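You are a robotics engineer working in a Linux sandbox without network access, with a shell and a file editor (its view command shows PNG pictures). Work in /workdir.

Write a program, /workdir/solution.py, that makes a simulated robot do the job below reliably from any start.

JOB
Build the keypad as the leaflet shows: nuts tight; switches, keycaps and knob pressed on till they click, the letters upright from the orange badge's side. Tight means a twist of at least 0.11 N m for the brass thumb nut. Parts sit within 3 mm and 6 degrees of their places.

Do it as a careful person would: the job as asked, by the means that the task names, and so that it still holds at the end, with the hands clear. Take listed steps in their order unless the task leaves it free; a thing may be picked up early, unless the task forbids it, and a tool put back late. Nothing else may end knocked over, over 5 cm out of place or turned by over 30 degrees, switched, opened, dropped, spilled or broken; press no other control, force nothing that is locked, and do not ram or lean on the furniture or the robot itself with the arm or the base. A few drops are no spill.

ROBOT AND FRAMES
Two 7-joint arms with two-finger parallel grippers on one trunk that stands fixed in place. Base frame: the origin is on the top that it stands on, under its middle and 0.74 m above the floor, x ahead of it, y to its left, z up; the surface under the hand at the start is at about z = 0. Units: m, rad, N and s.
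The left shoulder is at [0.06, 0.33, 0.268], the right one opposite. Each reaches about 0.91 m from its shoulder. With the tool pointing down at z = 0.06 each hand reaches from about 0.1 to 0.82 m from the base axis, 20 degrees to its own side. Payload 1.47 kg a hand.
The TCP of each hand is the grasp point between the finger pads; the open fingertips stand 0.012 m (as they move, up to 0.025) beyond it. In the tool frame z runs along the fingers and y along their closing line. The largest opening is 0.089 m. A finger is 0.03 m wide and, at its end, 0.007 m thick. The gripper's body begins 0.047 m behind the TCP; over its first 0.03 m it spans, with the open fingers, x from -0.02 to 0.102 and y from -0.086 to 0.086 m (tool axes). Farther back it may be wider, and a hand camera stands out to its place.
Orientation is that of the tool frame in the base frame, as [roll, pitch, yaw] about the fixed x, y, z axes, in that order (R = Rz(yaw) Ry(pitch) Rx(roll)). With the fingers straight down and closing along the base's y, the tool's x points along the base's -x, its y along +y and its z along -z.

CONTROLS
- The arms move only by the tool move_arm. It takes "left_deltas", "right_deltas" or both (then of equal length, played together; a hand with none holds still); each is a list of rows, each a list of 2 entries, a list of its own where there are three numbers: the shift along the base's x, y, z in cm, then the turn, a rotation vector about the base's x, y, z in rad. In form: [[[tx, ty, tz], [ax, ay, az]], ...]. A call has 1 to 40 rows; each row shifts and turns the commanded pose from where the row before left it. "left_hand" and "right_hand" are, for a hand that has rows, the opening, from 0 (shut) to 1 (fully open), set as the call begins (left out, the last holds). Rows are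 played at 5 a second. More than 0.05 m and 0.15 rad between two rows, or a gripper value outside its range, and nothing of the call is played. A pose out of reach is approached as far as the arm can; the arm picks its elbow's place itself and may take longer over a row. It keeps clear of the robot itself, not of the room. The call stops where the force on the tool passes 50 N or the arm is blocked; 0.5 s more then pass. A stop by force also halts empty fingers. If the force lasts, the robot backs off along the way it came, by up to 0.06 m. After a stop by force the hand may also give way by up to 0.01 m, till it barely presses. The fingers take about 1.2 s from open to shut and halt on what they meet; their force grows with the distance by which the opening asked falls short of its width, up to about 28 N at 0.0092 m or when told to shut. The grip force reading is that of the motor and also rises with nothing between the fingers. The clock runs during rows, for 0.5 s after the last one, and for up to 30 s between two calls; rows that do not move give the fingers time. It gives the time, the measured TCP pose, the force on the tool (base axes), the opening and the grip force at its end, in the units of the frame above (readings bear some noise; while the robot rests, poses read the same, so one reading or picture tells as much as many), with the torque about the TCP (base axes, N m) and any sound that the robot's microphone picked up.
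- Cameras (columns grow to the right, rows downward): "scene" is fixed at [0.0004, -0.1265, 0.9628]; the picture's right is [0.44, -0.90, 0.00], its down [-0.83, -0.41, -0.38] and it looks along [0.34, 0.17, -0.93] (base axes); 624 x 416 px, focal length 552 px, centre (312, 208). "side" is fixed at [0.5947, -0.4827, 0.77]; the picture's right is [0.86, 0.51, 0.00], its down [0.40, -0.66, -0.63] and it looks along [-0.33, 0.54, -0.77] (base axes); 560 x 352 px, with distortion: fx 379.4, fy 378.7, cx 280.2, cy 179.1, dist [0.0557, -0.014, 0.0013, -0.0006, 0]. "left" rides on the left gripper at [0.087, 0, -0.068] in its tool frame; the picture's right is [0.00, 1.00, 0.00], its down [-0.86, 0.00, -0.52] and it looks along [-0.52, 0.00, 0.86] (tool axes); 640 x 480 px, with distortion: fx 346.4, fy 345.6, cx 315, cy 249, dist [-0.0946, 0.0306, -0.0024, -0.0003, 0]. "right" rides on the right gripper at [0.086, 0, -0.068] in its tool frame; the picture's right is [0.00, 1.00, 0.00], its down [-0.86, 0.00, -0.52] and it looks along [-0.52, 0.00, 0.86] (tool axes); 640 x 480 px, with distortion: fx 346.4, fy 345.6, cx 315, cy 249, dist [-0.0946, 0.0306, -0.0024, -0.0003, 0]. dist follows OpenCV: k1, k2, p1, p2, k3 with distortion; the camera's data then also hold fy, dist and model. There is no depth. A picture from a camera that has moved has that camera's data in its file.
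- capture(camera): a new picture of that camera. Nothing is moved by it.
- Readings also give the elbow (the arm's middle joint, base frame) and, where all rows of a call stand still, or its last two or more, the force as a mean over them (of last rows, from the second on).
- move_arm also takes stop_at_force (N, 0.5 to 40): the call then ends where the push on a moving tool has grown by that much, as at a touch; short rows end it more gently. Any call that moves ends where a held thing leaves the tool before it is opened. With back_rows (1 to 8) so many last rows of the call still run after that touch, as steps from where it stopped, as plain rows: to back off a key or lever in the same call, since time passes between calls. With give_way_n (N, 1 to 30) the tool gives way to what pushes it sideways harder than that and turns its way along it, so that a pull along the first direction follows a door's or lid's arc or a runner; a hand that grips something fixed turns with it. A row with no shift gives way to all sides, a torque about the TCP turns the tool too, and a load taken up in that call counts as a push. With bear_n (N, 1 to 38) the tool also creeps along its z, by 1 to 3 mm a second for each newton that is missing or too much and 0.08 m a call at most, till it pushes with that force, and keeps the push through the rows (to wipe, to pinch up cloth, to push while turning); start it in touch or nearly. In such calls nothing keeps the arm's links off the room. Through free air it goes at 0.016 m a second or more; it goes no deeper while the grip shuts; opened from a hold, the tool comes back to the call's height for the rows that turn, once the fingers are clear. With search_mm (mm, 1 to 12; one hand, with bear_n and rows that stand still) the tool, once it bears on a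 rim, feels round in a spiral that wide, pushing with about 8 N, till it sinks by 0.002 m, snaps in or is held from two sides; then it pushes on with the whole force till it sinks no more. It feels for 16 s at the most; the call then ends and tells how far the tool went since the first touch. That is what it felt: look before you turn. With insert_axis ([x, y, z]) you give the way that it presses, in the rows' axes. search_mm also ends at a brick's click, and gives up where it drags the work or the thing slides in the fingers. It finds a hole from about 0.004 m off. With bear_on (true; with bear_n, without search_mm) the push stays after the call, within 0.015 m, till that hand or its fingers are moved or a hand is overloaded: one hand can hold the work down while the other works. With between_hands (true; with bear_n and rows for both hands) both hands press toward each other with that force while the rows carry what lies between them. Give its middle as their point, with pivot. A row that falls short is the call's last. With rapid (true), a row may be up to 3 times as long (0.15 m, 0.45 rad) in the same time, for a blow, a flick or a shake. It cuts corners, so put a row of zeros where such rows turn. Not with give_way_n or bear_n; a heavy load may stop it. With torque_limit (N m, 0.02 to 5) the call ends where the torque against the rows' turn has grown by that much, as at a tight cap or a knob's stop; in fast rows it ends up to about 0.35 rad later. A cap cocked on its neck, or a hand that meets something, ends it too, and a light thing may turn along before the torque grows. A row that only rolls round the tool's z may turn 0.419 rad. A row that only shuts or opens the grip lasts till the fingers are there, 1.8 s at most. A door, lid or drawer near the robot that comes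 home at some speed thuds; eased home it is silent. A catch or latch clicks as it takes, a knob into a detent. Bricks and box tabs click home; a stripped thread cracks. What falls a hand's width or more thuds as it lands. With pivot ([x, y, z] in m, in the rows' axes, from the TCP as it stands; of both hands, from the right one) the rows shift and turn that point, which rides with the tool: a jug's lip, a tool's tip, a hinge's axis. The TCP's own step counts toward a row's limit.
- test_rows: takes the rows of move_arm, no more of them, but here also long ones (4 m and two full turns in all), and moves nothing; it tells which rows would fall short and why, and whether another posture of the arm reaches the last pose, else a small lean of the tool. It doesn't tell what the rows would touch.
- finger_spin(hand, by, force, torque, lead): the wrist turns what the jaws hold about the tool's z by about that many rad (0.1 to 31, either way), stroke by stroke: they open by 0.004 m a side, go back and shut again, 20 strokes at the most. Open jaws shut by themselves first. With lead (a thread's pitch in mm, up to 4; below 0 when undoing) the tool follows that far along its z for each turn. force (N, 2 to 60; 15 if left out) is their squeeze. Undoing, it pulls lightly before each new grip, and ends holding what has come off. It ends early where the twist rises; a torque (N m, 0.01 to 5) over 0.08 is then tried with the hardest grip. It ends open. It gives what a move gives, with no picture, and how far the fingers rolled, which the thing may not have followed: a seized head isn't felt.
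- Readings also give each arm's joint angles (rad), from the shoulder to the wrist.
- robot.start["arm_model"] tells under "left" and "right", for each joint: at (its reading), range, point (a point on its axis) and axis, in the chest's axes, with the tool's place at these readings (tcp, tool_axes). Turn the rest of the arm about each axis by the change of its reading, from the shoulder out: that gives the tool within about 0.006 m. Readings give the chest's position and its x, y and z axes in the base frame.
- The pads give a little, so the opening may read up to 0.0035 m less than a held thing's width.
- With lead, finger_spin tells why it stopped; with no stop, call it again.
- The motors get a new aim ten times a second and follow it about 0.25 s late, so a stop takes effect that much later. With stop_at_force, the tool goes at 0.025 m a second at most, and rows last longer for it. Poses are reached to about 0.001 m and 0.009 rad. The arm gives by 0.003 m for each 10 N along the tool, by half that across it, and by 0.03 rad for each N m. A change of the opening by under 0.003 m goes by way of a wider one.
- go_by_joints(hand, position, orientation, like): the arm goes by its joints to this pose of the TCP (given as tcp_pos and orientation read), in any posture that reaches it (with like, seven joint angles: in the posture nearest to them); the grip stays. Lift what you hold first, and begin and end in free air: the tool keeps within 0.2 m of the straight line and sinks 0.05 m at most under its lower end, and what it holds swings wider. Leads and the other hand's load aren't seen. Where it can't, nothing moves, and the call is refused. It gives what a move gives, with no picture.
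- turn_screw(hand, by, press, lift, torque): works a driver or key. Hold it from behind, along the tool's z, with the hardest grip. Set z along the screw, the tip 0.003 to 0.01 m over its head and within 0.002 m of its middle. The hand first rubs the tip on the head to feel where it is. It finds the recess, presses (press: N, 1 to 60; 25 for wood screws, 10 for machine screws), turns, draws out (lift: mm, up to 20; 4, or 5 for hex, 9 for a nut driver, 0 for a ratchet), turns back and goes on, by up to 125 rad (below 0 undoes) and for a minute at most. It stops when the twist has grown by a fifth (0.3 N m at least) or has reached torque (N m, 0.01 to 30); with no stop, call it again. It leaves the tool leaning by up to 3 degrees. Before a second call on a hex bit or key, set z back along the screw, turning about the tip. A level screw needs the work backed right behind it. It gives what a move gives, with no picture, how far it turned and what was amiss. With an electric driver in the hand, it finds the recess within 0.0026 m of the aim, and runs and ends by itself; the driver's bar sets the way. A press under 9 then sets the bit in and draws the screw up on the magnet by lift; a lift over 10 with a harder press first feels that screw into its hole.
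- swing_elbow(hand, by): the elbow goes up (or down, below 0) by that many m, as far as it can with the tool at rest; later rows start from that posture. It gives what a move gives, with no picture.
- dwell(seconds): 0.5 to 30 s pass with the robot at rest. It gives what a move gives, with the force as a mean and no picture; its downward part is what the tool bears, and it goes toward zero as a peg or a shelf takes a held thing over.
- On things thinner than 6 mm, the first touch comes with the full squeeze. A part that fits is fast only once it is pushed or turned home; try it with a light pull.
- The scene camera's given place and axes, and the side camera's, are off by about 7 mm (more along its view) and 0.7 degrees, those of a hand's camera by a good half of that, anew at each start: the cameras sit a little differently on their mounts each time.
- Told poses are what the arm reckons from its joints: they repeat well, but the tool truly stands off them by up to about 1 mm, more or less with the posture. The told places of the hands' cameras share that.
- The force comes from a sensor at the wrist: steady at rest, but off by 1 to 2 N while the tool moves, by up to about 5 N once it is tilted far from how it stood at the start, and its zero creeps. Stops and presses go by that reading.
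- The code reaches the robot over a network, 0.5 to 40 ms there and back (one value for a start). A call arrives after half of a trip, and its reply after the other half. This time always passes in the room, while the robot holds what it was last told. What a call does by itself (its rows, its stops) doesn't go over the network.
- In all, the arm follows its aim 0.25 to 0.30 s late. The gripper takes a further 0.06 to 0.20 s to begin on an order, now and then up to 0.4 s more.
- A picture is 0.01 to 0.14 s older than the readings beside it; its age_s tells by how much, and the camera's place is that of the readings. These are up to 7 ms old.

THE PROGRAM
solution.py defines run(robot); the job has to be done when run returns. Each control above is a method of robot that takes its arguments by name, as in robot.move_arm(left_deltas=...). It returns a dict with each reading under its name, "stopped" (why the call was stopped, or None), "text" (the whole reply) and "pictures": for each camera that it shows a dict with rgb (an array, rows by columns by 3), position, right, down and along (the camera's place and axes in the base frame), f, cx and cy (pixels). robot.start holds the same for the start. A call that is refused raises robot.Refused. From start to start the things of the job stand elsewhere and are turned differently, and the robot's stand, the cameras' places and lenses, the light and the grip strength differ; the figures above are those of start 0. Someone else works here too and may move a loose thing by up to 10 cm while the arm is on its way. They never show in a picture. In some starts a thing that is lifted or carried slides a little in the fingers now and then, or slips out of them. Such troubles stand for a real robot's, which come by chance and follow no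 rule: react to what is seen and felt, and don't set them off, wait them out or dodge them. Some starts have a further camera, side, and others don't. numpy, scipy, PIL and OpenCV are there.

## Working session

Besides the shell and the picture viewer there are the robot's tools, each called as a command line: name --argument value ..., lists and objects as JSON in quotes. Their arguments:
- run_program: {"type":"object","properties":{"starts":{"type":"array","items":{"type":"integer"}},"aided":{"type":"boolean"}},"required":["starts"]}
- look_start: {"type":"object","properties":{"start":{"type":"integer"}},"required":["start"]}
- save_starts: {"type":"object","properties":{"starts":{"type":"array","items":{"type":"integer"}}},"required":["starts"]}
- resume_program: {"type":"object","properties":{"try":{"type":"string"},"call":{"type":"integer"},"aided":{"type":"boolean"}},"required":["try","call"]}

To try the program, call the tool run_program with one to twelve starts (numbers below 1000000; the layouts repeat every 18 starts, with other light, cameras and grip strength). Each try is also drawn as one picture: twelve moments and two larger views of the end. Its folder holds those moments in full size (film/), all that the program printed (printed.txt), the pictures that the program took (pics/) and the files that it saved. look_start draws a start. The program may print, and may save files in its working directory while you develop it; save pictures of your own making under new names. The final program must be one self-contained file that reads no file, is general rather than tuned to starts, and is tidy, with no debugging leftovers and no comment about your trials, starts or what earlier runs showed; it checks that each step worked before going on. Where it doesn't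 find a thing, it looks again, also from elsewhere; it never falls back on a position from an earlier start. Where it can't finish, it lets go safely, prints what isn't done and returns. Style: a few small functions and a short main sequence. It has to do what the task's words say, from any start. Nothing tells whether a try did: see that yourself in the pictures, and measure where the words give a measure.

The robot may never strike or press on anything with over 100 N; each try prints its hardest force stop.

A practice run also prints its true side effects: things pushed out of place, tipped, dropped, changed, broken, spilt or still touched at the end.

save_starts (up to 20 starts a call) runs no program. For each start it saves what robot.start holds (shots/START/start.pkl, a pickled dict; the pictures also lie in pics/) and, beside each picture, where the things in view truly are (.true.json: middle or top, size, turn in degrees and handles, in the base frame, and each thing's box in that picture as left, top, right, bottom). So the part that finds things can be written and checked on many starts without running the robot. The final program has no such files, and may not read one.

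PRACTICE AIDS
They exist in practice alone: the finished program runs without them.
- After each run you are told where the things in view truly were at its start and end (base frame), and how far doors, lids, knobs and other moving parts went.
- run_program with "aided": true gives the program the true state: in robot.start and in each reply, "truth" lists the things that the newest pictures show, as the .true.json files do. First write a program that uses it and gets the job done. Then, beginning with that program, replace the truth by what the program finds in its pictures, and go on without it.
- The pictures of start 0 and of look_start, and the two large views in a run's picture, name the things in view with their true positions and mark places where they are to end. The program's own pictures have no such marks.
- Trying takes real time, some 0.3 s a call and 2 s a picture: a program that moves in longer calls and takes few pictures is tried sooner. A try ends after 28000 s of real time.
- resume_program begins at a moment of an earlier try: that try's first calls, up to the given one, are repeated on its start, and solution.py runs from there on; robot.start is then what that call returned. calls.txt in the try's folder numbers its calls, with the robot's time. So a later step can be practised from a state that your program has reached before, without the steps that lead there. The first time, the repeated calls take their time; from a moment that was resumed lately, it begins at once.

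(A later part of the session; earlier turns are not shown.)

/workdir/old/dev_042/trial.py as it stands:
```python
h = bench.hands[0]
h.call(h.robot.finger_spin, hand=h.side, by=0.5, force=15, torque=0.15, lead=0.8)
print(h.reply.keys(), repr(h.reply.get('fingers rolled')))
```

run_program --starts '[216,217,219,220,222,223,224,229,230,231,232,233]'

```text
start 216: the program ran to its end; ended at 1023 s after 473 calls; force stops 0; side effects: none; picture: runs/044_start216/film.png
truly, at the start (base frame, m): keypad base middle [0.315, 0.05, 0.022], turned -90.0 degrees; foam strip middle [0.413, 0.12, 0.019], turned -90.0 degrees; keypad circuit board middle [0.234, -0.191, 0.018], turned 1.0 degrees; switch plate middle [0.335, 0.288, 0.02], turned 0.0 degrees; brass thumb nut middle [0.419, -0.02, 0.014], turned -96.0 degrees; brass thumb nut middle [0.263, 0.384, 0.006], turned 135.0 degrees; key switch middle [0.234, 0.054, 0.016], turned 123.0 degrees; key switch middle [0.269, 0.065, 0.016], turned 92.0 degrees; key switch middle [0.261, -0.139, 0.016], turned -160.0 degrees; key switch middle [0.397, -0.17, 0.016], turned 176.0 degrees; key switch middle [0.348, -0.081, 0.016], turned -16.0 degrees; red keycap middle [0.128, 0.092, 0.006], turned 30.0 degrees; green keycap middle [0.49, -0.207, 0.006], turned 161.0 degrees; yellow keycap middle [0.168, 0.017, 0.006], turned -139.0 degrees; blue keycap middle [0.237, -0.011, 0.014], turned -90.0 degrees; white keycap middle [0.21, -0.142, 0.014], turned 117.0 degrees
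truly, at the end (base frame, m): keypad base middle [0.314, 0.05, 0.022], turned -90.0 degrees; foam strip middle [0.314, 0.05, 0.021], turned -90.0 degrees; keypad circuit board middle [0.314, 0.051, 0.033], turned -91.0 degrees; switch plate middle [0.314, 0.051, 0.027], turned -90.0 degrees; brass thumb nut middle [0.322, 0.137, 0.035], turned -92.0 degrees; brass thumb nut middle [0.32, -0.037, 0.035], turned 167.0 degrees; key switch middle [0.314, 0.088, 0.033], turned 89.0 degrees; key switch middle [0.315, 0.109, 0.033], turned 179.0 degrees; key switch middle [0.314, 0.046, 0.033], turned -90.0 degrees; key switch middle [0.314, 0.025, 0.033], turned 180.0 degrees; key switch middle [0.314, 0.067, 0.033], turned 180.0 degrees; red keycap middle [0.315, 0.109, 0.043], turned -91.0 degrees; green keycap middle [0.314, 0.088, 0.043], turned -91.0 degrees; yellow keycap middle [0.314, 0.067, 0.043], turned -91.0 degrees; blue keycap middle [0.314, 0.046, 0.043], turned -91.0 degrees; white keycap middle [0.314, 0.025, 0.043], turned -90.0 degrees
Trying again: the white has slipped in the fingers.
The keypad is built.

start 217: the program ran to its end; ended at 1342 s after 649 calls; force stops 0; side effects: none; picture: runs/044_start217/film.png
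truly, at the start (base frame, m): keypad base middle [0.271, -0.022, 0.022], turned -159.0 degrees; foam strip middle [0.413, 0.12, 0.019], turned -90.0 degrees; keypad circuit board middle [0.413, -0.1, 0.027], turned -90.0 degrees; switch plate middle [0.335, 0.288, 0.02], turned 0.0 degrees; brass thumb nut middle [0.147, 0.194, 0.006], turned 110.0 degrees; brass thumb nut middle [0.235, 0.215, 0.014], turned 73.0 degrees; key switch middle [0.18, 0.274, 0.007], turned 159.0 degrees; key switch middle [0.135, 0.081, 0.008], turned -162.0 degrees; key switch middle [0.151, 0.352, 0.008], turned 106.0 degrees; key switch middle [0.255, -0.3, 0.008], turned 19.0 degrees; key switch middle [0.324, -0.159, 0.016], turned 18.0 degrees; red keycap middle [0.193, -0.157, 0.011], turned 125.0 degrees; green keycap middle [0.259, 0.077, 0.014], turned -16.0 degrees; yellow keycap middle [0.132, -0.19, 0.006], turned -134.0 degrees; blue keycap middle [0.256, -0.212, 0.014], turned -123.0 degrees; white keycap middle [0.294, -0.294, 0.006], turned 95.0 degrees
truly, at the end (base frame, m): keypad base middle [0.303, -0.002, 0.022], turned -122.0 degrees; foam strip middle [0.303, -0.003, 0.021], turned -121.0 degrees; keypad circuit board middle [0.303, -0.003, 0.033], turned -121.0 degrees; switch plate middle [0.303, -0.003, 0.027], turned -121.0 degrees; brass thumb nut middle [0.263, -0.08, 0.035], turned 99.0 degrees; brass thumb nut middle [0.354, 0.068, 0.035], turned 139.0 degrees; key switch middle [0.311, 0.011, 0.033], turned -32.0 degrees; key switch middle [0.333, 0.047, 0.033], turned -32.0 degrees; key switch middle [0.289, -0.025, 0.033], turned 148.0 degrees; key switch middle [0.3, -0.007, 0.033], turned 58.0 degrees; key switch middle [0.322, 0.029, 0.033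], turned -122.0 degrees; red keycap middle [0.333, 0.047, 0.043], turned -122.0 degrees; green keycap middle [0.322, 0.029, 0.043], turned -121.0 degrees; yellow keycap middle [0.311, 0.011, 0.043], turned -122.0 degrees; blue keycap middle [0.3, -0.007, 0.043], turned -122.0 degrees; white keycap middle [0.289, -0.025, 0.043], turned -122.0 degrees
Trying again: the switch came loose again.
Trying again: the switch does not go into its place.
Trying again: the switch does not go into its place.
The keypad is built.

start 219: the program ran to its end; ended at 1125 s after 526 calls; force stops 0; side effects: none; picture: runs/044_start219/film.png
truly, at the start (base frame, m): keypad base middle [0.295, -0.101, 0.022], turned 81.0 degrees; foam strip middle [0.413, -0.03, 0.019], turned -90.0 degrees; keypad circuit board middle [0.413, -0.25, 0.027], turned -90.0 degrees; switch plate middle [0.335, 0.138, 0.02], turned 0.0 degrees; brass thumb nut middle [0.118, -0.03, 0.006], turned 66.0 degrees; brass thumb nut middle [0.078, -0.022, 0.006], turned 117.0 degrees; key switch middle [0.139, 0.013, 0.008], turned -91.0 degrees; key switch middle [0.271, 0.074, 0.016], turned 33.0 degrees; key switch middle [0.474, 0.195, 0.008], turned -41.0 degrees; key switch middle [0.217, -0.306, 0.016], turned -161.0 degrees; key switch middle [0.21, 0.051, 0.016], turned -117.0 degrees; red keycap middle [0.368, -0.107, 0.014], turned -165.0 degrees; green keycap middle [0.208, -0.261, 0.014], turned 119.0 degrees; yellow keycap middle [0.215, -0.116, 0.014], turned 142.0 degrees; blue keycap middle [0.213, -0.183, 0.014], turned -7.0 degrees; white keycap middle [0.143, -0.201, 0.006], turned -12.0 degrees
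truly, at the end (base frame, m): keypad base middle [0.295, -0.1, 0.022], turned 81.0 degrees; foam strip middle [0.295, -0.1, 0.021], turned 81.0 degrees; keypad circuit board middle [0.295, -0.101, 0.033], turned 81.0 degrees; switch plate middle [0.295, -0.101, 0.027], turned 81.0 degrees; brass thumb nut middle [0.275, -0.185, 0.035], turned 88.0 degrees; brass thumb nut middle [0.301, -0.013, 0.035], turned -160.0 degrees; key switch middle [0.296, -0.096, 0.033], turned -9.0 degrees; key switch middle [0.293, -0.117, 0.033], turned 171.0 degrees; key switch middle [0.299, -0.075, 0.033], turned 81.0 degrees; key switch middle [0.286, -0.158, 0.033], turned -99.0 degrees; key switch middle [0.289, -0.138, 0.033], turned -98.0 degrees; red keycap middle [0.286, -0.158, 0.043], turned 81.0 degrees; green keycap middle [0.289, -0.138, 0.043], turned 81.0 degrees; yellow keycap middle [0.293, -0.117, 0.043], turned 82.0 degrees; blue keycap middle [0.296, -0.096, 0.043], turned 81.0 degrees; white keycap middle [0.299, -0.075, 0.043], turned 81.0 degrees
Trying again: the switch is not where it was seen.
The keypad is built.

start 220: the program ran to its end; ended at 1158 s after 548 calls; force stops 0; side effects: none; picture: runs/044_start220/film.png
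truly, at the start (base frame, m): keypad base middle [0.315, 0.0, 0.022], turned -90.0 degrees; foam strip middle [0.413, 0.07, 0.019], turned -90.0 degrees; keypad circuit board middle [0.413, -0.15, 0.027], turned -90.0 degrees; switch plate middle [0.335, 0.238, 0.02], turned 0.0 degrees; brass thumb nut middle [0.221, 0.297, 0.006], turned -108.0 degrees; brass thumb nut middle [0.127, -0.11, 0.006], turned 77.0 degrees; key switch middle [0.319, 0.191, 0.016], turned -125.0 degrees; key switch middle [0.184, -0.157, 0.008], turned -104.0 degrees; key switch middle [0.176, 0.126, 0.008], turned 19.0 degrees; key switch middle [0.129, -0.192, 0.008], turned 20.0 degrees; key switch middle [0.148, -0.234, 0.008], turned -63.0 degrees; red keycap middle [0.26, -0.317, 0.006], turned 102.0 degrees; green keycap middle [0.129, -0.15, 0.006], turned -35.0 degrees; yellow keycap middle [0.278, -0.209, 0.014], turned 51.0 degrees; blue keycap middle [0.429, -0.334, 0.006], turned -99.0 degrees; white keycap middle [0.295, -0.254, 0.014], turned 165.0 degrees
truly, at the end (base frame, m): keypad base middle [0.315, 0.002, 0.022], turned -90.0 degrees; foam strip middle [0.315, 0.001, 0.021], turned -90.0 degrees; keypad circuit board middle [0.314, 0.002, 0.033], turned -90.0 degrees; switch plate middle [0.315, 0.002, 0.027], turned -90.0 degrees; brass thumb nut middle [0.321, 0.089, 0.035], turned 105.0 degrees; brass thumb nut middle [0.322, -0.085, 0.035], turned 104.0 degrees; key switch middle [0.315, 0.06, 0.033], turned -90.0 degrees; key switch middle [0.315, 0.039, 0.033], turned 0.0 degrees; key switch middle [0.315, 0.018, 0.033], turned 90.0 degrees; key switch middle [0.315, -0.003, 0.033], turned -180.0 degrees; key switch middle [0.315, -0.024, 0.033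], turned 0.0 degrees; red keycap middle [0.315, 0.06, 0.043], turned -90.0 degrees; green keycap middle [0.315, 0.039, 0.043], turned -90.0 degrees; yellow keycap middle [0.315, 0.018, 0.043], turned -90.0 degrees; blue keycap middle [0.315, -0.003, 0.043], turned -90.0 degrees; white keycap middle [0.315, -0.024, 0.043], turned -90.0 degrees
Trying again: the switch no longer lies as it did.
Trying again: the switch is not where it was seen.
The keypad is built.

start 222: the program ran to its end; ended at 1229 s after 547 calls; force stops 0; side effects: none; picture: runs/044_start222/film.png
truly, at the start (base frame, m): keypad base middle [0.315, -0.05, 0.022], turned -90.0 degrees; foam strip middle [0.413, 0.02, 0.019], turned -90.0 degrees; keypad circuit board middle [0.281, -0.336, 0.017], turned -41.0 degrees; switch plate middle [0.335, 0.188, 0.02], turned 0.0 degrees; brass thumb nut middle [0.195, 0.242, 0.006], turned -123.0 degrees; brass thumb nut middle [0.172, -0.054, 0.006], turned -144.0 degrees; key switch middle [0.271, 0.074, 0.016], turned 144.0 degrees; key switch middle [0.138, 0.03, 0.008], turned -10.0 degrees; key switch middle [0.077, 0.093, 0.008], turned -139.0 degrees; key switch middle [0.213, -0.191, 0.016], turned 98.0 degrees; key switch middle [0.189, -0.103, 0.008], turned 19.0 degrees; red keycap middle [0.291, -0.216, 0.014], turned -25.0 degrees; green keycap middle [0.366, -0.119, 0.014], turned -173.0 degrees; yellow keycap middle [0.376, -0.166, 0.014], turned -104.0 degrees; blue keycap middle [0.123, -0.034, 0.006], turned -104.0 degrees; white keycap middle [0.232, -0.112, 0.014], turned -171.0 degrees
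truly, at the end (base frame, m): keypad base middle [0.314, -0.048, 0.022], turned -90.0 degrees; foam strip middle [0.314, -0.048, 0.021], turned -90.0 degrees; keypad circuit board middle [0.314, -0.048, 0.033], turned -90.0 degrees; switch plate middle [0.314, -0.049, 0.027], turned -90.0 degrees; brass thumb nut middle [0.322, -0.135, 0.035], turned -118.0 degrees; brass thumb nut middle [0.321, 0.039, 0.035], turned -58.0 degrees; key switch middle [0.314, 0.009, 0.033], turned 90.0 degrees; key switch middle [0.314, -0.033, 0.033], turned 90.0 degrees; key switch middle [0.314, -0.075, 0.033], turned -89.0 degrees; key switch middle [0.314, -0.054, 0.033], turned -89.0 degrees; key switch middle [0.314, -0.012, 0.033], turned -179.0 degrees; red keycap middle [0.314, 0.009, 0.043], turned -90.0 degrees; green keycap middle [0.314, -0.012, 0.043], turned -90.0 degrees; yellow keycap middle [0.314, -0.033, 0.043], turned -90.0 degrees; blue keycap middle [0.314, -0.054, 0.043], turned -90.0 degrees; white keycap middle [0.314, -0.075, 0.043], turned -89.0 degrees
Trying again: the switch is not where it was seen.
Trying again: the white does not go into its place.
The keypad is built.

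start 223: the program ran to its end; ended at 1043 s after 479 calls; force stops 0; side effects: none; picture: runs/044_start223/film.png
truly, at the start (base frame, m): keypad base middle [0.33, -0.057, 0.022], turned -104.0 degrees; foam strip middle [0.413, 0.02, 0.019], turned -90.0 degrees; keypad circuit board middle [0.413, -0.2, 0.027], turned -90.0 degrees; switch plate middle [0.335, 0.188, 0.02], turned 0.0 degrees; brass thumb nut middle [0.137, -0.076, 0.006], turned 63.0 degrees; brass thumb nut middle [0.154, 0.138, 0.006], turned -125.0 degrees; key switch middle [0.167, -0.003, 0.008], turned -83.0 degrees; key switch middle [0.312, 0.083, 0.016], turned 24.0 degrees; key switch middle [0.179, 0.164, 0.007], turned -82.0 degrees; key switch middle [0.32, 0.306, 0.008], turned 84.0 degrees; key switch middle [0.127, -0.03, 0.008], turned 35.0 degrees; red keycap middle [0.269, -0.314, 0.014], turned -164.0 degrees; green keycap middle [0.237, -0.136, 0.014], turned 16.0 degrees; yellow keycap middle [0.202, -0.232, 0.014], turned -10.0 degrees; blue keycap middle [0.319, -0.351, 0.006], turned -102.0 degrees; white keycap middle [0.34, -0.254, 0.014], turned 130.0 degrees
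truly, at the end (base frame, m): keypad base middle [0.33, -0.058, 0.022], turned -104.0 degrees; foam strip middle [0.329, -0.058, 0.021], turned -104.0 degrees; keypad circuit board middle [0.329, -0.058, 0.033], turned -104.0 degrees; switch plate middle [0.329, -0.058, 0.027], turned -104.0 degrees; brass thumb nut middle [0.315, -0.144, 0.035], turned 84.0 degrees; brass thumb nut middle [0.358, 0.025, 0.035], turned -121.0 degrees; key switch middle [0.338, -0.022, 0.033], turned -104.0 degrees; key switch middle [0.344, -0.002, 0.033], turned 76.0 degrees; key switch middle [0.328, -0.063, 0.033], turned 76.0 degrees; key switch middle [0.323, -0.083, 0.033], turned 76.0 degrees; key switch middle [0.333, -0.043, 0.033], turned -104.0 degrees; red keycap middle [0.344, -0.002, 0.043], turned -104.0 degrees; green keycap middle [0.338, -0.022, 0.043], turned -104.0 degrees; yellow keycap middle [0.333, -0.043, 0.043], turned -105.0 degrees; blue keycap middle [0.328, -0.063, 0.043], turned -104.0 degrees; white keycap middle [0.323, -0.083, 0.043], turned -104.0 degrees
The keypad is built.

start 224: the program ran to its end; ended at 1155 s after 551 calls; force stops 0; side effects: none; picture: runs/044_start224/film.png
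truly, at the start (base frame, m): keypad base middle [0.265, 0.0, 0.022], turned -90.0 degrees; foam strip middle [0.363, 0.07, 0.019], turned -90.0 degrees; keypad circuit board middle [0.363, -0.15, 0.027], turned -90.0 degrees; switch plate middle [0.285, 0.238, 0.02], turned 0.0 degrees; brass thumb nut middle [0.319, -0.018, 0.014], turned -88.0 degrees; brass thumb nut middle [0.183, -0.069, 0.014], turned 7.0 degrees; key switch middle [0.139, -0.038, 0.009], turned 49.0 degrees; key switch middle [0.051, -0.161, 0.008], turned -47.0 degrees; key switch middle [0.106, 0.001, 0.008], turned -48.0 degrees; key switch middle [0.19, -0.134, 0.016], turned 132.0 degrees; key switch middle [0.135, 0.164, 0.007], turned 92.0 degrees; red keycap middle [0.202, 0.075, 0.014], turned 16.0 degrees; green keycap middle [0.161, -0.244, 0.014], turned -163.0 degrees; yellow keycap middle [0.074, -0.2, 0.006], turned 134.0 degrees; blue keycap middle [0.305, -0.141, 0.014], turned 30.0 degrees; white keycap middle [0.109, 0.052, 0.006], turned 126.0 degrees
truly, at the end (base frame, m): keypad base middle [0.265, 0.0, 0.022], turned -90.0 degrees; foam strip middle [0.265, 0.0, 0.021], turned -90.0 degrees; keypad circuit board middle [0.265, 0.0, 0.033], turned -90.0 degrees; switch plate middle [0.265, 0.0, 0.027], turned -90.0 degrees; brass thumb nut middle [0.273, 0.087, 0.035], turned -75.0 degrees; brass thumb nut middle [0.271, -0.087, 0.035], turned 12.0 degrees; key switch middle [0.265, 0.058, 0.033], turned 90.0 degrees; key switch middle [0.265, -0.026, 0.033], turned 90.0 degrees; key switch middle [0.265, 0.037, 0.033], turned 180.0 degrees; key switch middle [0.265, 0.016, 0.033], turned -1.0 degrees; key switch middle [0.265, -0.005, 0.033], turned 180.0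 degrees; red keycap middle [0.265, 0.058, 0.043], turned -90.0 degrees; green keycap middle [0.265, 0.037, 0.045], turned -86.0 degrees; yellow keycap middle [0.265, 0.016, 0.043], turned -90.0 degrees; blue keycap middle [0.265, -0.005, 0.043], turned -90.0 degrees; white keycap middle [0.265, -0.026, 0.043], turned -90.0 degrees
The keypad is built.

start 229: the program ran to its end; ended at 1074 s after 484 calls; force stops 0; side effects: none; picture: runs/044_start229/film.png
truly, at the start (base frame, m): keypad base middle [0.143, 0.033, 0.014], turned -86.0 degrees; foam strip middle [0.413, 0.07, 0.019], turned -90.0 degrees; keypad circuit board middle [0.412, -0.267, 0.02], turned -89.0 degrees; switch plate middle [0.335, 0.238, 0.02], turned 0.0 degrees; brass thumb nut middle [0.293, 0.102, 0.014], turned -138.0 degrees; brass thumb nut middle [0.277, 0.334, 0.006], turned 134.0 degrees; key switch middle [0.222, -0.026, 0.016], turned -127.0 degrees; key switch middle [0.35, -0.117, 0.016], turned 129.0 degrees; key switch middle [0.224, 0.026, 0.016], turned -101.0 degrees; key switch middle [0.3, 0.191, 0.016], turned 17.0 degrees; key switch middle [0.138, -0.106, 0.008], turned 104.0 degrees; red keycap middle [0.363, 0.041, 0.014], turned 63.0 degrees; green keycap middle [0.363, 0.122, 0.014], turned 128.0 degrees; yellow keycap middle [0.483, -0.239, 0.006], turned 77.0 degrees; blue keycap middle [0.25, -0.309, 0.006], turned -28.0 degrees; white keycap middle [0.341, -0.046, 0.014], turned 75.0 degrees
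truly, at the end (base frame, m): keypad base middle [0.276, -0.038, 0.022], turned -89.0 degrees; foam strip middle [0.277, -0.037, 0.021], turned -89.0 degrees; keypad circuit board middle [0.276, -0.038, 0.033], turned -89.0 degrees; switch plate middle [0.276, -0.038, 0.027], turned -89.0 degrees; brass thumb nut middle [0.282, 0.049, 0.035], turned -114.0 degrees; brass thumb nut middle [0.285, -0.125, 0.035], turned 142.0 degrees; key switch middle [0.276, -0.001, 0.033], turned -179.0 degrees; key switch middle [0.276, -0.022, 0.033], turned 1.0 degrees; key switch middle [0.276, 0.02, 0.033], turned -179.0 degrees; key switch middle [0.277, -0.064, 0.033], turned 91.0 degrees; key switch middle [0.277, -0.043, 0.033], turned 1.0 degrees; red keycap middle [0.276, 0.02, 0.043], turned -90.0 degrees; green keycap middle [0.276, -0.001, 0.043], turned -90.0 degrees; yellow keycap middle [0.276, -0.022, 0.043], turned -90.0 degrees; blue keycap middle [0.277, -0.043, 0.043], turned -89.0 degrees; white keycap middle [0.277, -0.064, 0.043], turned -89.0 degrees
Trying again: the switch came loose again.
The keypad is built.

start 230: the program ran to its end; ended at 1165 s after 559 calls; force stops 0; side effects: none; picture: runs/044_start230/film.png
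truly, at the start (base frame, m): keypad base middle [0.265, -0.132, 0.022], turned -91.0 degrees; foam strip middle [0.363, 0.07, 0.019], turned -90.0 degrees; keypad circuit board middle [0.363, -0.15, 0.027], turned -90.0 degrees; switch plate middle [0.285, 0.238, 0.02], turned 0.0 degrees; brass thumb nut middle [0.162, 0.26, 0.014], turned 170.0 degrees; brass thumb nut middle [0.054, 0.172, 0.006], turned 11.0 degrees; key switch middle [0.213, -0.057, 0.016], turned -180.0 degrees; key switch middle [0.256, 0.151, 0.016], turned 100.0 degrees; key switch middle [0.111, -0.042, 0.008], turned -101.0 degrees; key switch middle [0.117, 0.012, 0.008], turned -60.0 degrees; key switch middle [0.173, 0.195, 0.016], turned 18.0 degrees; red keycap middle [0.107, -0.102, 0.006], turned 30.0 degrees; green keycap middle [0.303, 0.086, 0.014], turned -84.0 degrees; yellow keycap middle [0.439, -0.288, 0.006], turned -139.0 degrees; blue keycap middle [0.179, -0.215, 0.014], turned -114.0 degrees; white keycap middle [0.268, -0.327, 0.006], turned 36.0 degrees
truly, at the end (base frame, m): keypad base middle [0.263, -0.13, 0.022], turned -89.0 degrees; foam strip middle [0.263, -0.13, 0.021], turned -90.0 degrees; keypad circuit board middle [0.263, -0.13, 0.033], turned -90.0 degrees; switch plate middle [0.263, -0.13, 0.027], turned -90.0 degrees; brass thumb nut middle [0.271, -0.217, 0.035], turned -147.0 degrees; brass thumb nut middle [0.269, -0.043, 0.035], turned 26.0 degrees; key switch middle [0.263, -0.072, 0.033], turned -180.0 degrees; key switch middle [0.263, -0.135, 0.033], turned 91.0 degrees; key switch middle [0.263, -0.114, 0.033], turned -91.0 degrees; key switch middle [0.263, -0.093, 0.033], turned 90.0 degrees; key switch middle [0.263, -0.156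, 0.033], turned -180.0 degrees; red keycap middle [0.263, -0.072, 0.043], turned -90.0 degrees; green keycap middle [0.263, -0.093, 0.043], turned -90.0 degrees; yellow keycap middle [0.263, -0.114, 0.043], turned -89.0 degrees; blue keycap middle [0.263, -0.135, 0.043], turned -90.0 degrees; white keycap middle [0.263, -0.156, 0.043], turned -90.0 degrees
Trying again: the switch is not where it was seen.
The keypad is built.

start 231: the program ran to its end; ended at 1133 s after 553 calls; force stops 0; side effects: none; picture: runs/044_start231/film.png
truly, at the start (base frame, m): keypad base middle [0.315, 0.0, 0.022], turned -90.0 degrees; foam strip middle [0.413, 0.07, 0.019], turned -90.0 degrees; keypad circuit board middle [0.333, -0.19, 0.023], turned -1.0 degrees; switch plate middle [0.335, 0.238, 0.02], turned 0.0 degrees; brass thumb nut middle [0.157, -0.143, 0.006], turned 116.0 degrees; brass thumb nut middle [0.109, 0.154, 0.006], turned 111.0 degrees; key switch middle [0.366, -0.084, 0.016], turned 135.0 degrees; key switch middle [0.248, -0.128, 0.016], turned 49.0 degrees; key switch middle [0.284, -0.124, 0.016], turned -157.0 degrees; key switch middle [0.438, -0.051, 0.016], turned 59.0 degrees; key switch middle [0.393, -0.257, 0.016], turned 21.0 degrees; red keycap middle [0.124, 0.063, 0.006], turned -40.0 degrees; green keycap middle [0.194, 0.079, 0.012], turned -149.0 degrees; yellow keycap middle [0.242, 0.029, 0.014], turned -54.0 degrees; blue keycap middle [0.186, -0.083, 0.006], turned 168.0 degrees; white keycap middle [0.321, -0.285, 0.012], turned -34.0 degrees
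truly, at the end (base frame, m): keypad base middle [0.314, 0.0, 0.022], turned -90.0 degrees; foam strip middle [0.314, 0.0, 0.021], turned -90.0 degrees; keypad circuit board middle [0.314, 0.0, 0.033], turned -90.0 degrees; switch plate middle [0.314, 0.0, 0.027], turned -90.0 degrees; brass thumb nut middle [0.321, -0.087, 0.035], turned 120.0 degrees; brass thumb nut middle [0.321, 0.087, 0.035], turned 109.0 degrees; key switch middle [0.314, 0.058, 0.033], turned 180.0 degrees; key switch middle [0.314, -0.005, 0.033], turned -90.0 degrees; key switch middle [0.314, 0.016, 0.033], turned 180.0 degrees; key switch middle [0.314, 0.037, 0.033], turned -90.0 degrees; key switch middle [0.314, -0.026, 0.033], turned 90.0 degrees; red keycap middle [0.314, 0.058, 0.043], turned -90.0 degrees; green keycap middle [0.314, 0.037, 0.043], turned -90.0 degrees; yellow keycap middle [0.314, 0.016, 0.043], turned -90.0 degrees; blue keycap middle [0.314, -0.005, 0.043], turned -90.0 degrees; white keycap middle [0.314, -0.026, 0.043], turned -90.0 degrees
Trying again: the nut has slipped out of the fingers.
Trying again: the green cannot be taken hold of.
The keypad is built.

start 232: the program ran to its end; ended at 1272 s after 615 calls; force stops 0; side effects: none; picture: runs/044_start232/film.png
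truly, at the start (base frame, m): keypad base middle [0.315, -0.05, 0.022], turned -90.0 degrees; foam strip middle [0.413, 0.02, 0.019], turned -90.0 degrees; keypad circuit board middle [0.413, -0.2, 0.027], turned -90.0 degrees; switch plate middle [0.335, 0.188, 0.02], turned 0.0 degrees; brass thumb nut middle [0.115, -0.012, 0.006], turned 108.0 degrees; brass thumb nut middle [0.22, 0.283, 0.006], turned -96.0 degrees; key switch middle [0.258, -0.009, 0.016], turned 19.0 degrees; key switch middle [0.122, -0.155, 0.008], turned -94.0 degrees; key switch middle [0.352, -0.297, 0.016], turned 163.0 degrees; key switch middle [0.368, -0.043, 0.016], turned 30.0 degrees; key switch middle [0.178, -0.326, 0.007], turned -48.0 degrees; red keycap middle [0.14, -0.236, 0.006], turned 66.0 degrees; green keycap middle [0.201, -0.183, 0.014], turned -54.0 degrees; yellow keycap middle [0.431, -0.366, 0.006], turned 72.0 degrees; blue keycap middle [0.187, -0.085, 0.006], turned 44.0 degrees; white keycap middle [0.241, -0.224, 0.014], turned -141.0 degrees
truly, at the end (base frame, m): keypad base middle [0.314, -0.049, 0.022], turned -89.0 degrees; foam strip middle [0.314, -0.049, 0.021], turned -89.0 degrees; keypad circuit board middle [0.314, -0.049, 0.033], turned -89.0 degrees; switch plate middle [0.314, -0.049, 0.027], turned -89.0 degrees; brass thumb nut middle [0.32, 0.038, 0.035], turned 117.0 degrees; brass thumb nut middle [0.322, -0.136, 0.035], turned -40.0 degrees; key switch middle [0.313, 0.009, 0.033], turned 1.0 degrees; key switch middle [0.314, -0.075, 0.033], turned -90.0 degrees; key switch middle [0.313, -0.012, 0.033], turned 0.0 degrees; key switch middle [0.314, -0.054, 0.033], turned -89.0 degrees; red keycap middle [0.313, 0.009, 0.043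], turned -90.0 degrees; green keycap middle [0.313, -0.012, 0.043], turned -90.0 degrees; yellow keycap middle [0.314, -0.033, 0.043], turned -89.0 degrees; blue keycap middle [0.314, -0.054, 0.043], turned -89.0 degrees; white keycap middle [0.314, -0.075, 0.043], turned -89.0 degrees; volume knob middle [0.315, -0.104, 0.042], turned -38.0 degrees
Trying again: the switch is not where it was seen.
Trying again: the part is stuck.
The keypad is built.

start 233: the program ran to its end; ended at 1247 s after 585 calls; force stops 0; side effects: none; picture: runs/044_start233/film.png
truly, at the start (base frame, m): keypad base middle [0.265, 0.0, 0.022], turned -90.0 degrees; foam strip middle [0.363, 0.07, 0.019], turned -90.0 degrees; keypad circuit board middle [0.344, -0.134, 0.026], turned -90.0 degrees; switch plate middle [0.285, 0.238, 0.02], turned 0.0 degrees; brass thumb nut middle [0.156, 0.357, 0.006], turned 138.0 degrees; brass thumb nut middle [0.122, -0.007, 0.006], turned 6.0 degrees; key switch middle [0.21, 0.157, 0.016], turned -94.0 degrees; key switch middle [0.212, -0.056, 0.016], turned -173.0 degrees; key switch middle [0.169, -0.26, 0.016], turned -18.0 degrees; key switch middle [0.102, -0.095, 0.008], turned 60.0 degrees; key switch middle [0.446, -0.236, 0.008], turned 67.0 degrees; red keycap middle [0.356, -0.356, 0.006], turned 57.0 degrees; green keycap middle [0.207, 0.042, 0.014], turned 49.0 degrees; yellow keycap middle [0.06, -0.118, 0.006], turned -41.0 degrees; blue keycap middle [0.144, 0.123, 0.012], turned -122.0 degrees; white keycap middle [0.391, -0.311, 0.006], turned -71.0 degrees
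truly, at the end (base frame, m): keypad base middle [0.264, 0.001, 0.022], turned -91.0 degrees; foam strip middle [0.264, 0.001, 0.021], turned -91.0 degrees; keypad circuit board middle [0.264, 0.001, 0.033], turned -91.0 degrees; switch plate middle [0.264, 0.0, 0.027], turned -91.0 degrees; brass thumb nut middle [0.27, -0.086, 0.035], turned -153.0 degrees; brass thumb nut middle [0.272, 0.088, 0.035], turned 31.0 degrees; key switch middle [0.264, 0.058, 0.033], turned -91.0 degrees; key switch middle [0.264, 0.037, 0.033], turned -1.0 degrees; key switch middle [0.263, -0.005, 0.033], turned 89.0 degrees; key switch middle [0.264, 0.016, 0.033], turned -1.0 degrees; key switch middle [0.263, -0.026, 0.033], turned -1.0 degrees; red keycap middle [0.264, 0.058, 0.043], turned -91.0 degrees; green keycap middle [0.264, 0.037, 0.043], turned -91.0 degrees; yellow keycap middle [0.264, 0.016, 0.043], turned -91.0 degrees; blue keycap middle [0.263, -0.005, 0.043], turned -91.0 degrees; white keycap middle [0.263, -0.026, 0.043], turned -91.0 degrees
Trying again: the fingers do not get down to the circuit.
Trying again: the switch came loose again.
Trying again: the red has slipped in the fingers.
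The keypad is built.
```

View /workdir/runs/044_start224/film.png

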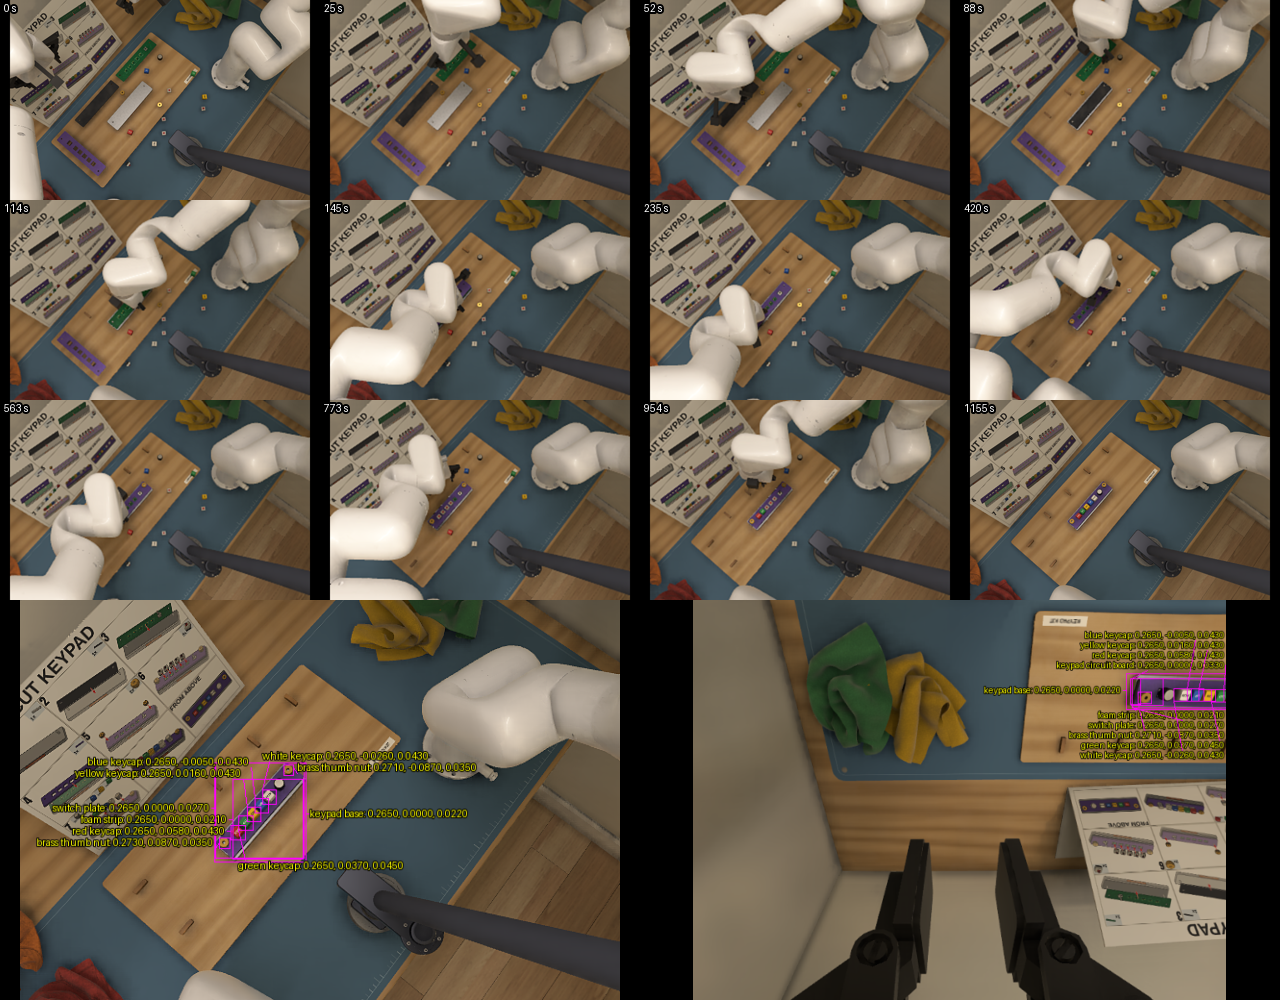

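```bash
cd /workdir; cp solution.py old/solution_044_clean.py; cp -r dev old/dev_044; tail -135 runs/044_start224/calls.txt | awk '{printf "%s %s %s | ", $1,$2,$3} END {print ""}'; ls runs/044_start224/pics | tail -40; head -3 runs/044_start224/calls.txt; cat dev/trial.py dev/resume.py
```

```text
417 914.9 s | 418 917.2 s | 419 917.2 s | 420 919.0 s | 421 919.0 s | 422 920.6 s | 423 922.4 s | 424 922.4 s | 425 923.7 s | 426 926.2 s | 427 928.9 s | 428 929.8 s | 429 932.8 s | 430 934.7 s | 431 937.2 s | 432 938.8 s | 433 940.3 s | 434 940.4 s | 435 943.7 s | 436 943.7 s | 437 946.7 s | 438 946.7 s | 439 948.3 s | 440 950.4 s | 441 950.5 s | 442 951.8 s | 443 954.4 s | 444 957.8 s | 445 957.9 s | 446 959.8 s | 447 962.1 s | 448 963.5 s | 449 964.8 s | 450 967.7 s | 451 975.9 s | 452 979.0 s | 453 980.5 s | 454 983.0 s | 455 984.0 s | 456 984.0 s | 457 985.9 s | 458 988.2 s | 459 989.5 s | 460 990.9 s | 461 994.3 s | 462 1001.6 s | 463 1004.7 s | 464 1005.6 s | 465 1008.2 s | 466 1009.7 s | 467 1011.9 s | 468 1011.9 s | 469 1014.1 s | 470 1016.9 s | 471 1016.9 s | 472 1023.6 s | 473 1023.6 s | 474 1025.4 s | 475 1026.9 s | 476 1026.9 s | 477 1028.1 s | 478 1030.7 s | 479 1034.2 s | 480 1034.2 s | 481 1036.1 s | 482 1038.5 s | 483 1041.9 s | 484 1046.0 s | 485 1049.2 s | 486 1050.1 s | 487 1052.7 s | 488 1054.4 s | 489 1056.1 s | 490 1056.1 s | 491 1058.4 s | 492 1060.3 s | 493 1060.4 s | 494 1062.2 s | 495 1062.2 s | 496 1063.8 s | 497 1065.8 s | 498 1065.9 s | 499 1067.2 s | 500 1069.8 s | 501 1072.0 s | 502 1073.2 s | 503 1074.9 s | 504 1078.0 s | 505 1078.9 s | 506 1081.5 s | 507 1083.2 s | 508 1084.9 s | 509 1085.0 s | 510 1088.4 s | 511 1088.4 s | 512 1089.8 s | 513 1089.8 s | 514 1091.4 s | 515 1092.9 s | 516 1092.9 s | 517 1094.1 s | 518 1096.7 s | 519 1100.2 s | 520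 1100.2 s | 521 1102.1 s | 522 1104.4 s | 523 1108.1 s | 524 1110.5 s | 525 1113.2 s | 526 1114.2 s | 527 1116.7 s | 528 1118.5 s | 529 1120.0 s | 530 1120.0 s | 531 1123.4 s | 532 1123.4 s | 533 1125.0 s | 534 1125.0 s | 535 1126.6 s | 536 1128.1 s | 537 1128.1 s | 538 1129.3 s | 539 1131.9 s | 540 1133.9 s | 541 1133.9 s | 542 1136.0 s | 543 1138.3 s | 544 1139.7 s | 545 1141.0 s | 546 1144.8 s | 547 1148.1 s | 548 1149.5 s | 549 1152.2 s | 550 1154.4 s | 551 1155.2 s | 
500_right.json
500_right.png
513_right.json
513_right.png
516_right.json
516_right.png
518_right.json
518_right.png
521_right.json
521_right.png
525_right.json
525_right.png
535_right.json
535_right.png
539_right.json
539_right.png
541_right.json
541_right.png
544_right.json
544_right.png
555_right.json
555_right.png
557_right.json
557_right.png
559_right.json
559_right.png
562_right.json
562_right.png
566_right.json
566_right.png
577_right.json
577_right.png
579_right.json
579_right.png
581_right.json
581_right.png
584_right.json
584_right.png
588_right.json
588_right.png
1 2.4 s go_by_joints
2 5.0 s go_by_joints
3 7.7 s go_by_joints
r = bench.hands[0].robot
print(r.start['text'])
for cam in ('scene', 'side', 'right', 'left'):
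    try: r.capture(camera=cam)
    except Exception as e: print(e)


import glob, json
def restore(bench, name, call):
    L = []
    with open(f'/workdir/runs/{name}/log.pkl', 'rb') as f:
        while True:
            try: l = pickle.load(f)
            except Exception: break
            if l['call'] > call: break
            L.append(l)
    for hand in bench.hands:
        l = [l for l in L if l['cam'] == hand.side][-1]; hand.mount, hand.cast = l['mount'], l['cast']
        hand.parked = hand.tool[2, 3] > 0.4
    l = L[-1]; shape = SHAPES['base']
    for k, at, h in STEPS[:len(l['fitted'])]: shape = shape.joined(SHAPES[k], pose(np.r_[at, h] * MM))
    bench.room.fitted = list(l['fitted']); bench.room.things = [Thing(k, T, shape if k == 'base' else None) for k, T in l['things'] if k != 'cloth']
    bench.room.keypad.sure = True
def tell(hand, *kinds):
    hand.look()
    for t in SPY['r'].truth:
        if KIND.get(t['name']) in kinds: print('  TRUE', t['name'], np.array(t['centre']) * 1e3, t['yaw'], t['tilt'])
def run(robot):
    SPY['r'] = Spy(robot)
    try: exec(open('/workdir/dev/trial.py').read(), {**globals(), 'bench': Bench(SPY['r'])})
    except Exception: traceback.print_exc(file=sys.stdout)
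    print('END calls', SPY['r'].n, 't', round(time.time() - SPY['r'].t0))
```

```bash
cd /workdir; sed -n 405,490p runs/044_start224/calls.txt | awk '{printf "%s %s %s | ", $1,$2,$4} END {print ""}'; ls runs/044_start224/pics/*.png | tail -42 | xargs -n1 basename | tr '\n' ' '; cat runs/044_start224/pics/500_right.json | head -c 900; python3 - <<'EOF'
import cv2,glob,numpy as np
fs=sorted(glob.glob('/workdir/runs/044_start224/pics/*.png'))[-30:-10]
ims=[]
for f in fs:
    im=cv2.imread(f); im=im[110:400,150:490].copy(); cv2.putText(im,f.split('/')[-1],(3,15),0,0.5,(0,255,255),1); ims.append(im)
cv2.imwrite('/workdir/tmp/m224.png',np.vstack([np.hstack(ims[i:i+5]) for i in range(0,20,5)]))
EOF
```

```text
405 890.5 go_by_joints | 406 890.5 capture | 407 892.2 move_arm | 408 894.5 move_arm | 409 898.3 move_arm | 410 900.4 move_arm | 411 903.6 move_arm | 412 904.5 move_arm | 413 907.1 move_arm | 414 908.6 move_arm | 415 912.5 go_by_joints | 416 912.5 capture | 417 914.9 go_by_joints | 418 917.2 go_by_joints | 419 917.2 capture | 420 919.0 go_by_joints | 421 919.0 capture | 422 920.6 move_arm | 423 922.4 move_arm | 424 922.4 capture | 425 923.7 move_arm | 426 926.2 move_arm | 427 928.9 go_by_joints | 428 929.8 move_arm | 429 932.8 move_arm | 430 934.7 move_arm | 431 937.2 move_arm | 432 938.8 move_arm | 433 940.3 go_by_joints | 434 940.4 capture | 435 943.7 go_by_joints | 436 943.7 capture | 437 946.7 go_by_joints | 438 946.7 capture | 439 948.3 move_arm | 440 950.4 move_arm | 441 950.5 capture | 442 951.8 move_arm | 443 954.4 move_arm | 444 957.8 go_by_joints | 445 957.9 capture | 446 959.8 move_arm | 447 962.1 move_arm | 448 963.5 move_arm | 449 964.8 move_arm | 450 967.7 move_arm | 451 975.9 move_arm | 452 979.0 move_arm | 453 980.5 move_arm | 454 983.0 move_arm | 455 984.0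 go_by_joints | 456 984.0 capture | 457 985.9 move_arm | 458 988.2 move_arm | 459 989.5 move_arm | 460 990.9 move_arm | 461 994.3 move_arm | 462 1001.6 move_arm | 463 1004.7 move_arm | 464 1005.6 move_arm | 465 1008.2 move_arm | 466 1009.7 move_arm | 467 1011.9 go_by_joints | 468 1011.9 capture | 469 1014.1 go_by_joints | 470 1016.9 go_by_joints | 471 1016.9 capture | 472 1023.6 go_by_joints | 473 1023.6 capture | 474 1025.4 move_arm | 475 1026.9 move_arm | 476 1026.9 capture | 477 1028.1 move_arm | 478 1030.7 move_arm | 479 1034.2 go_by_joints | 480 1034.2 capture | 481 1036.1 move_arm | 482 1038.5 move_arm | 483 1041.9 move_arm | 484 1046.0 move_arm | 485 1049.2 move_arm | 486 1050.1 move_arm | 487 1052.7 move_arm | 488 1054.4 move_arm | 489 1056.1 go_by_joints | 490 1056.1 capture | 
397_left.png 399_left.png 402_left.png 406_left.png 418_right.png 421_right.png 423_right.png 426_right.png 437_right.png 439_right.png 441_right.png 444_right.png 448_right.png 459_right.png 462_right.png 464_right.png 467_right.png 477_right.png 479_right.png 481_right.png 484_right.png 489_right.png 500_right.png 513_right.png 516_right.png 518_right.png 521_right.png 525_right.png 535_right.png 539_right.png 541_right.png 544_right.png 555_right.png 557_right.png 559_right.png 562_right.png 566_right.png 577_right.png 579_right.png 581_right.png 584_right.png 588_right.png {"position": [0.2647, 0.0971, 0.1831], "right": [1.0, 0.0012, 0.0011], "down": [0.0004, -0.8656, 0.5006], "along": [0.0015, -0.5006, -0.8656], "f": 346.4, "cx": 315.0, "cy": 249.0, "fy": 345.6, "dist": [-0.0946, 0.0306, -0.0024, -0.0003, 0], "model": "radial", "age_s": 0.106}
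```

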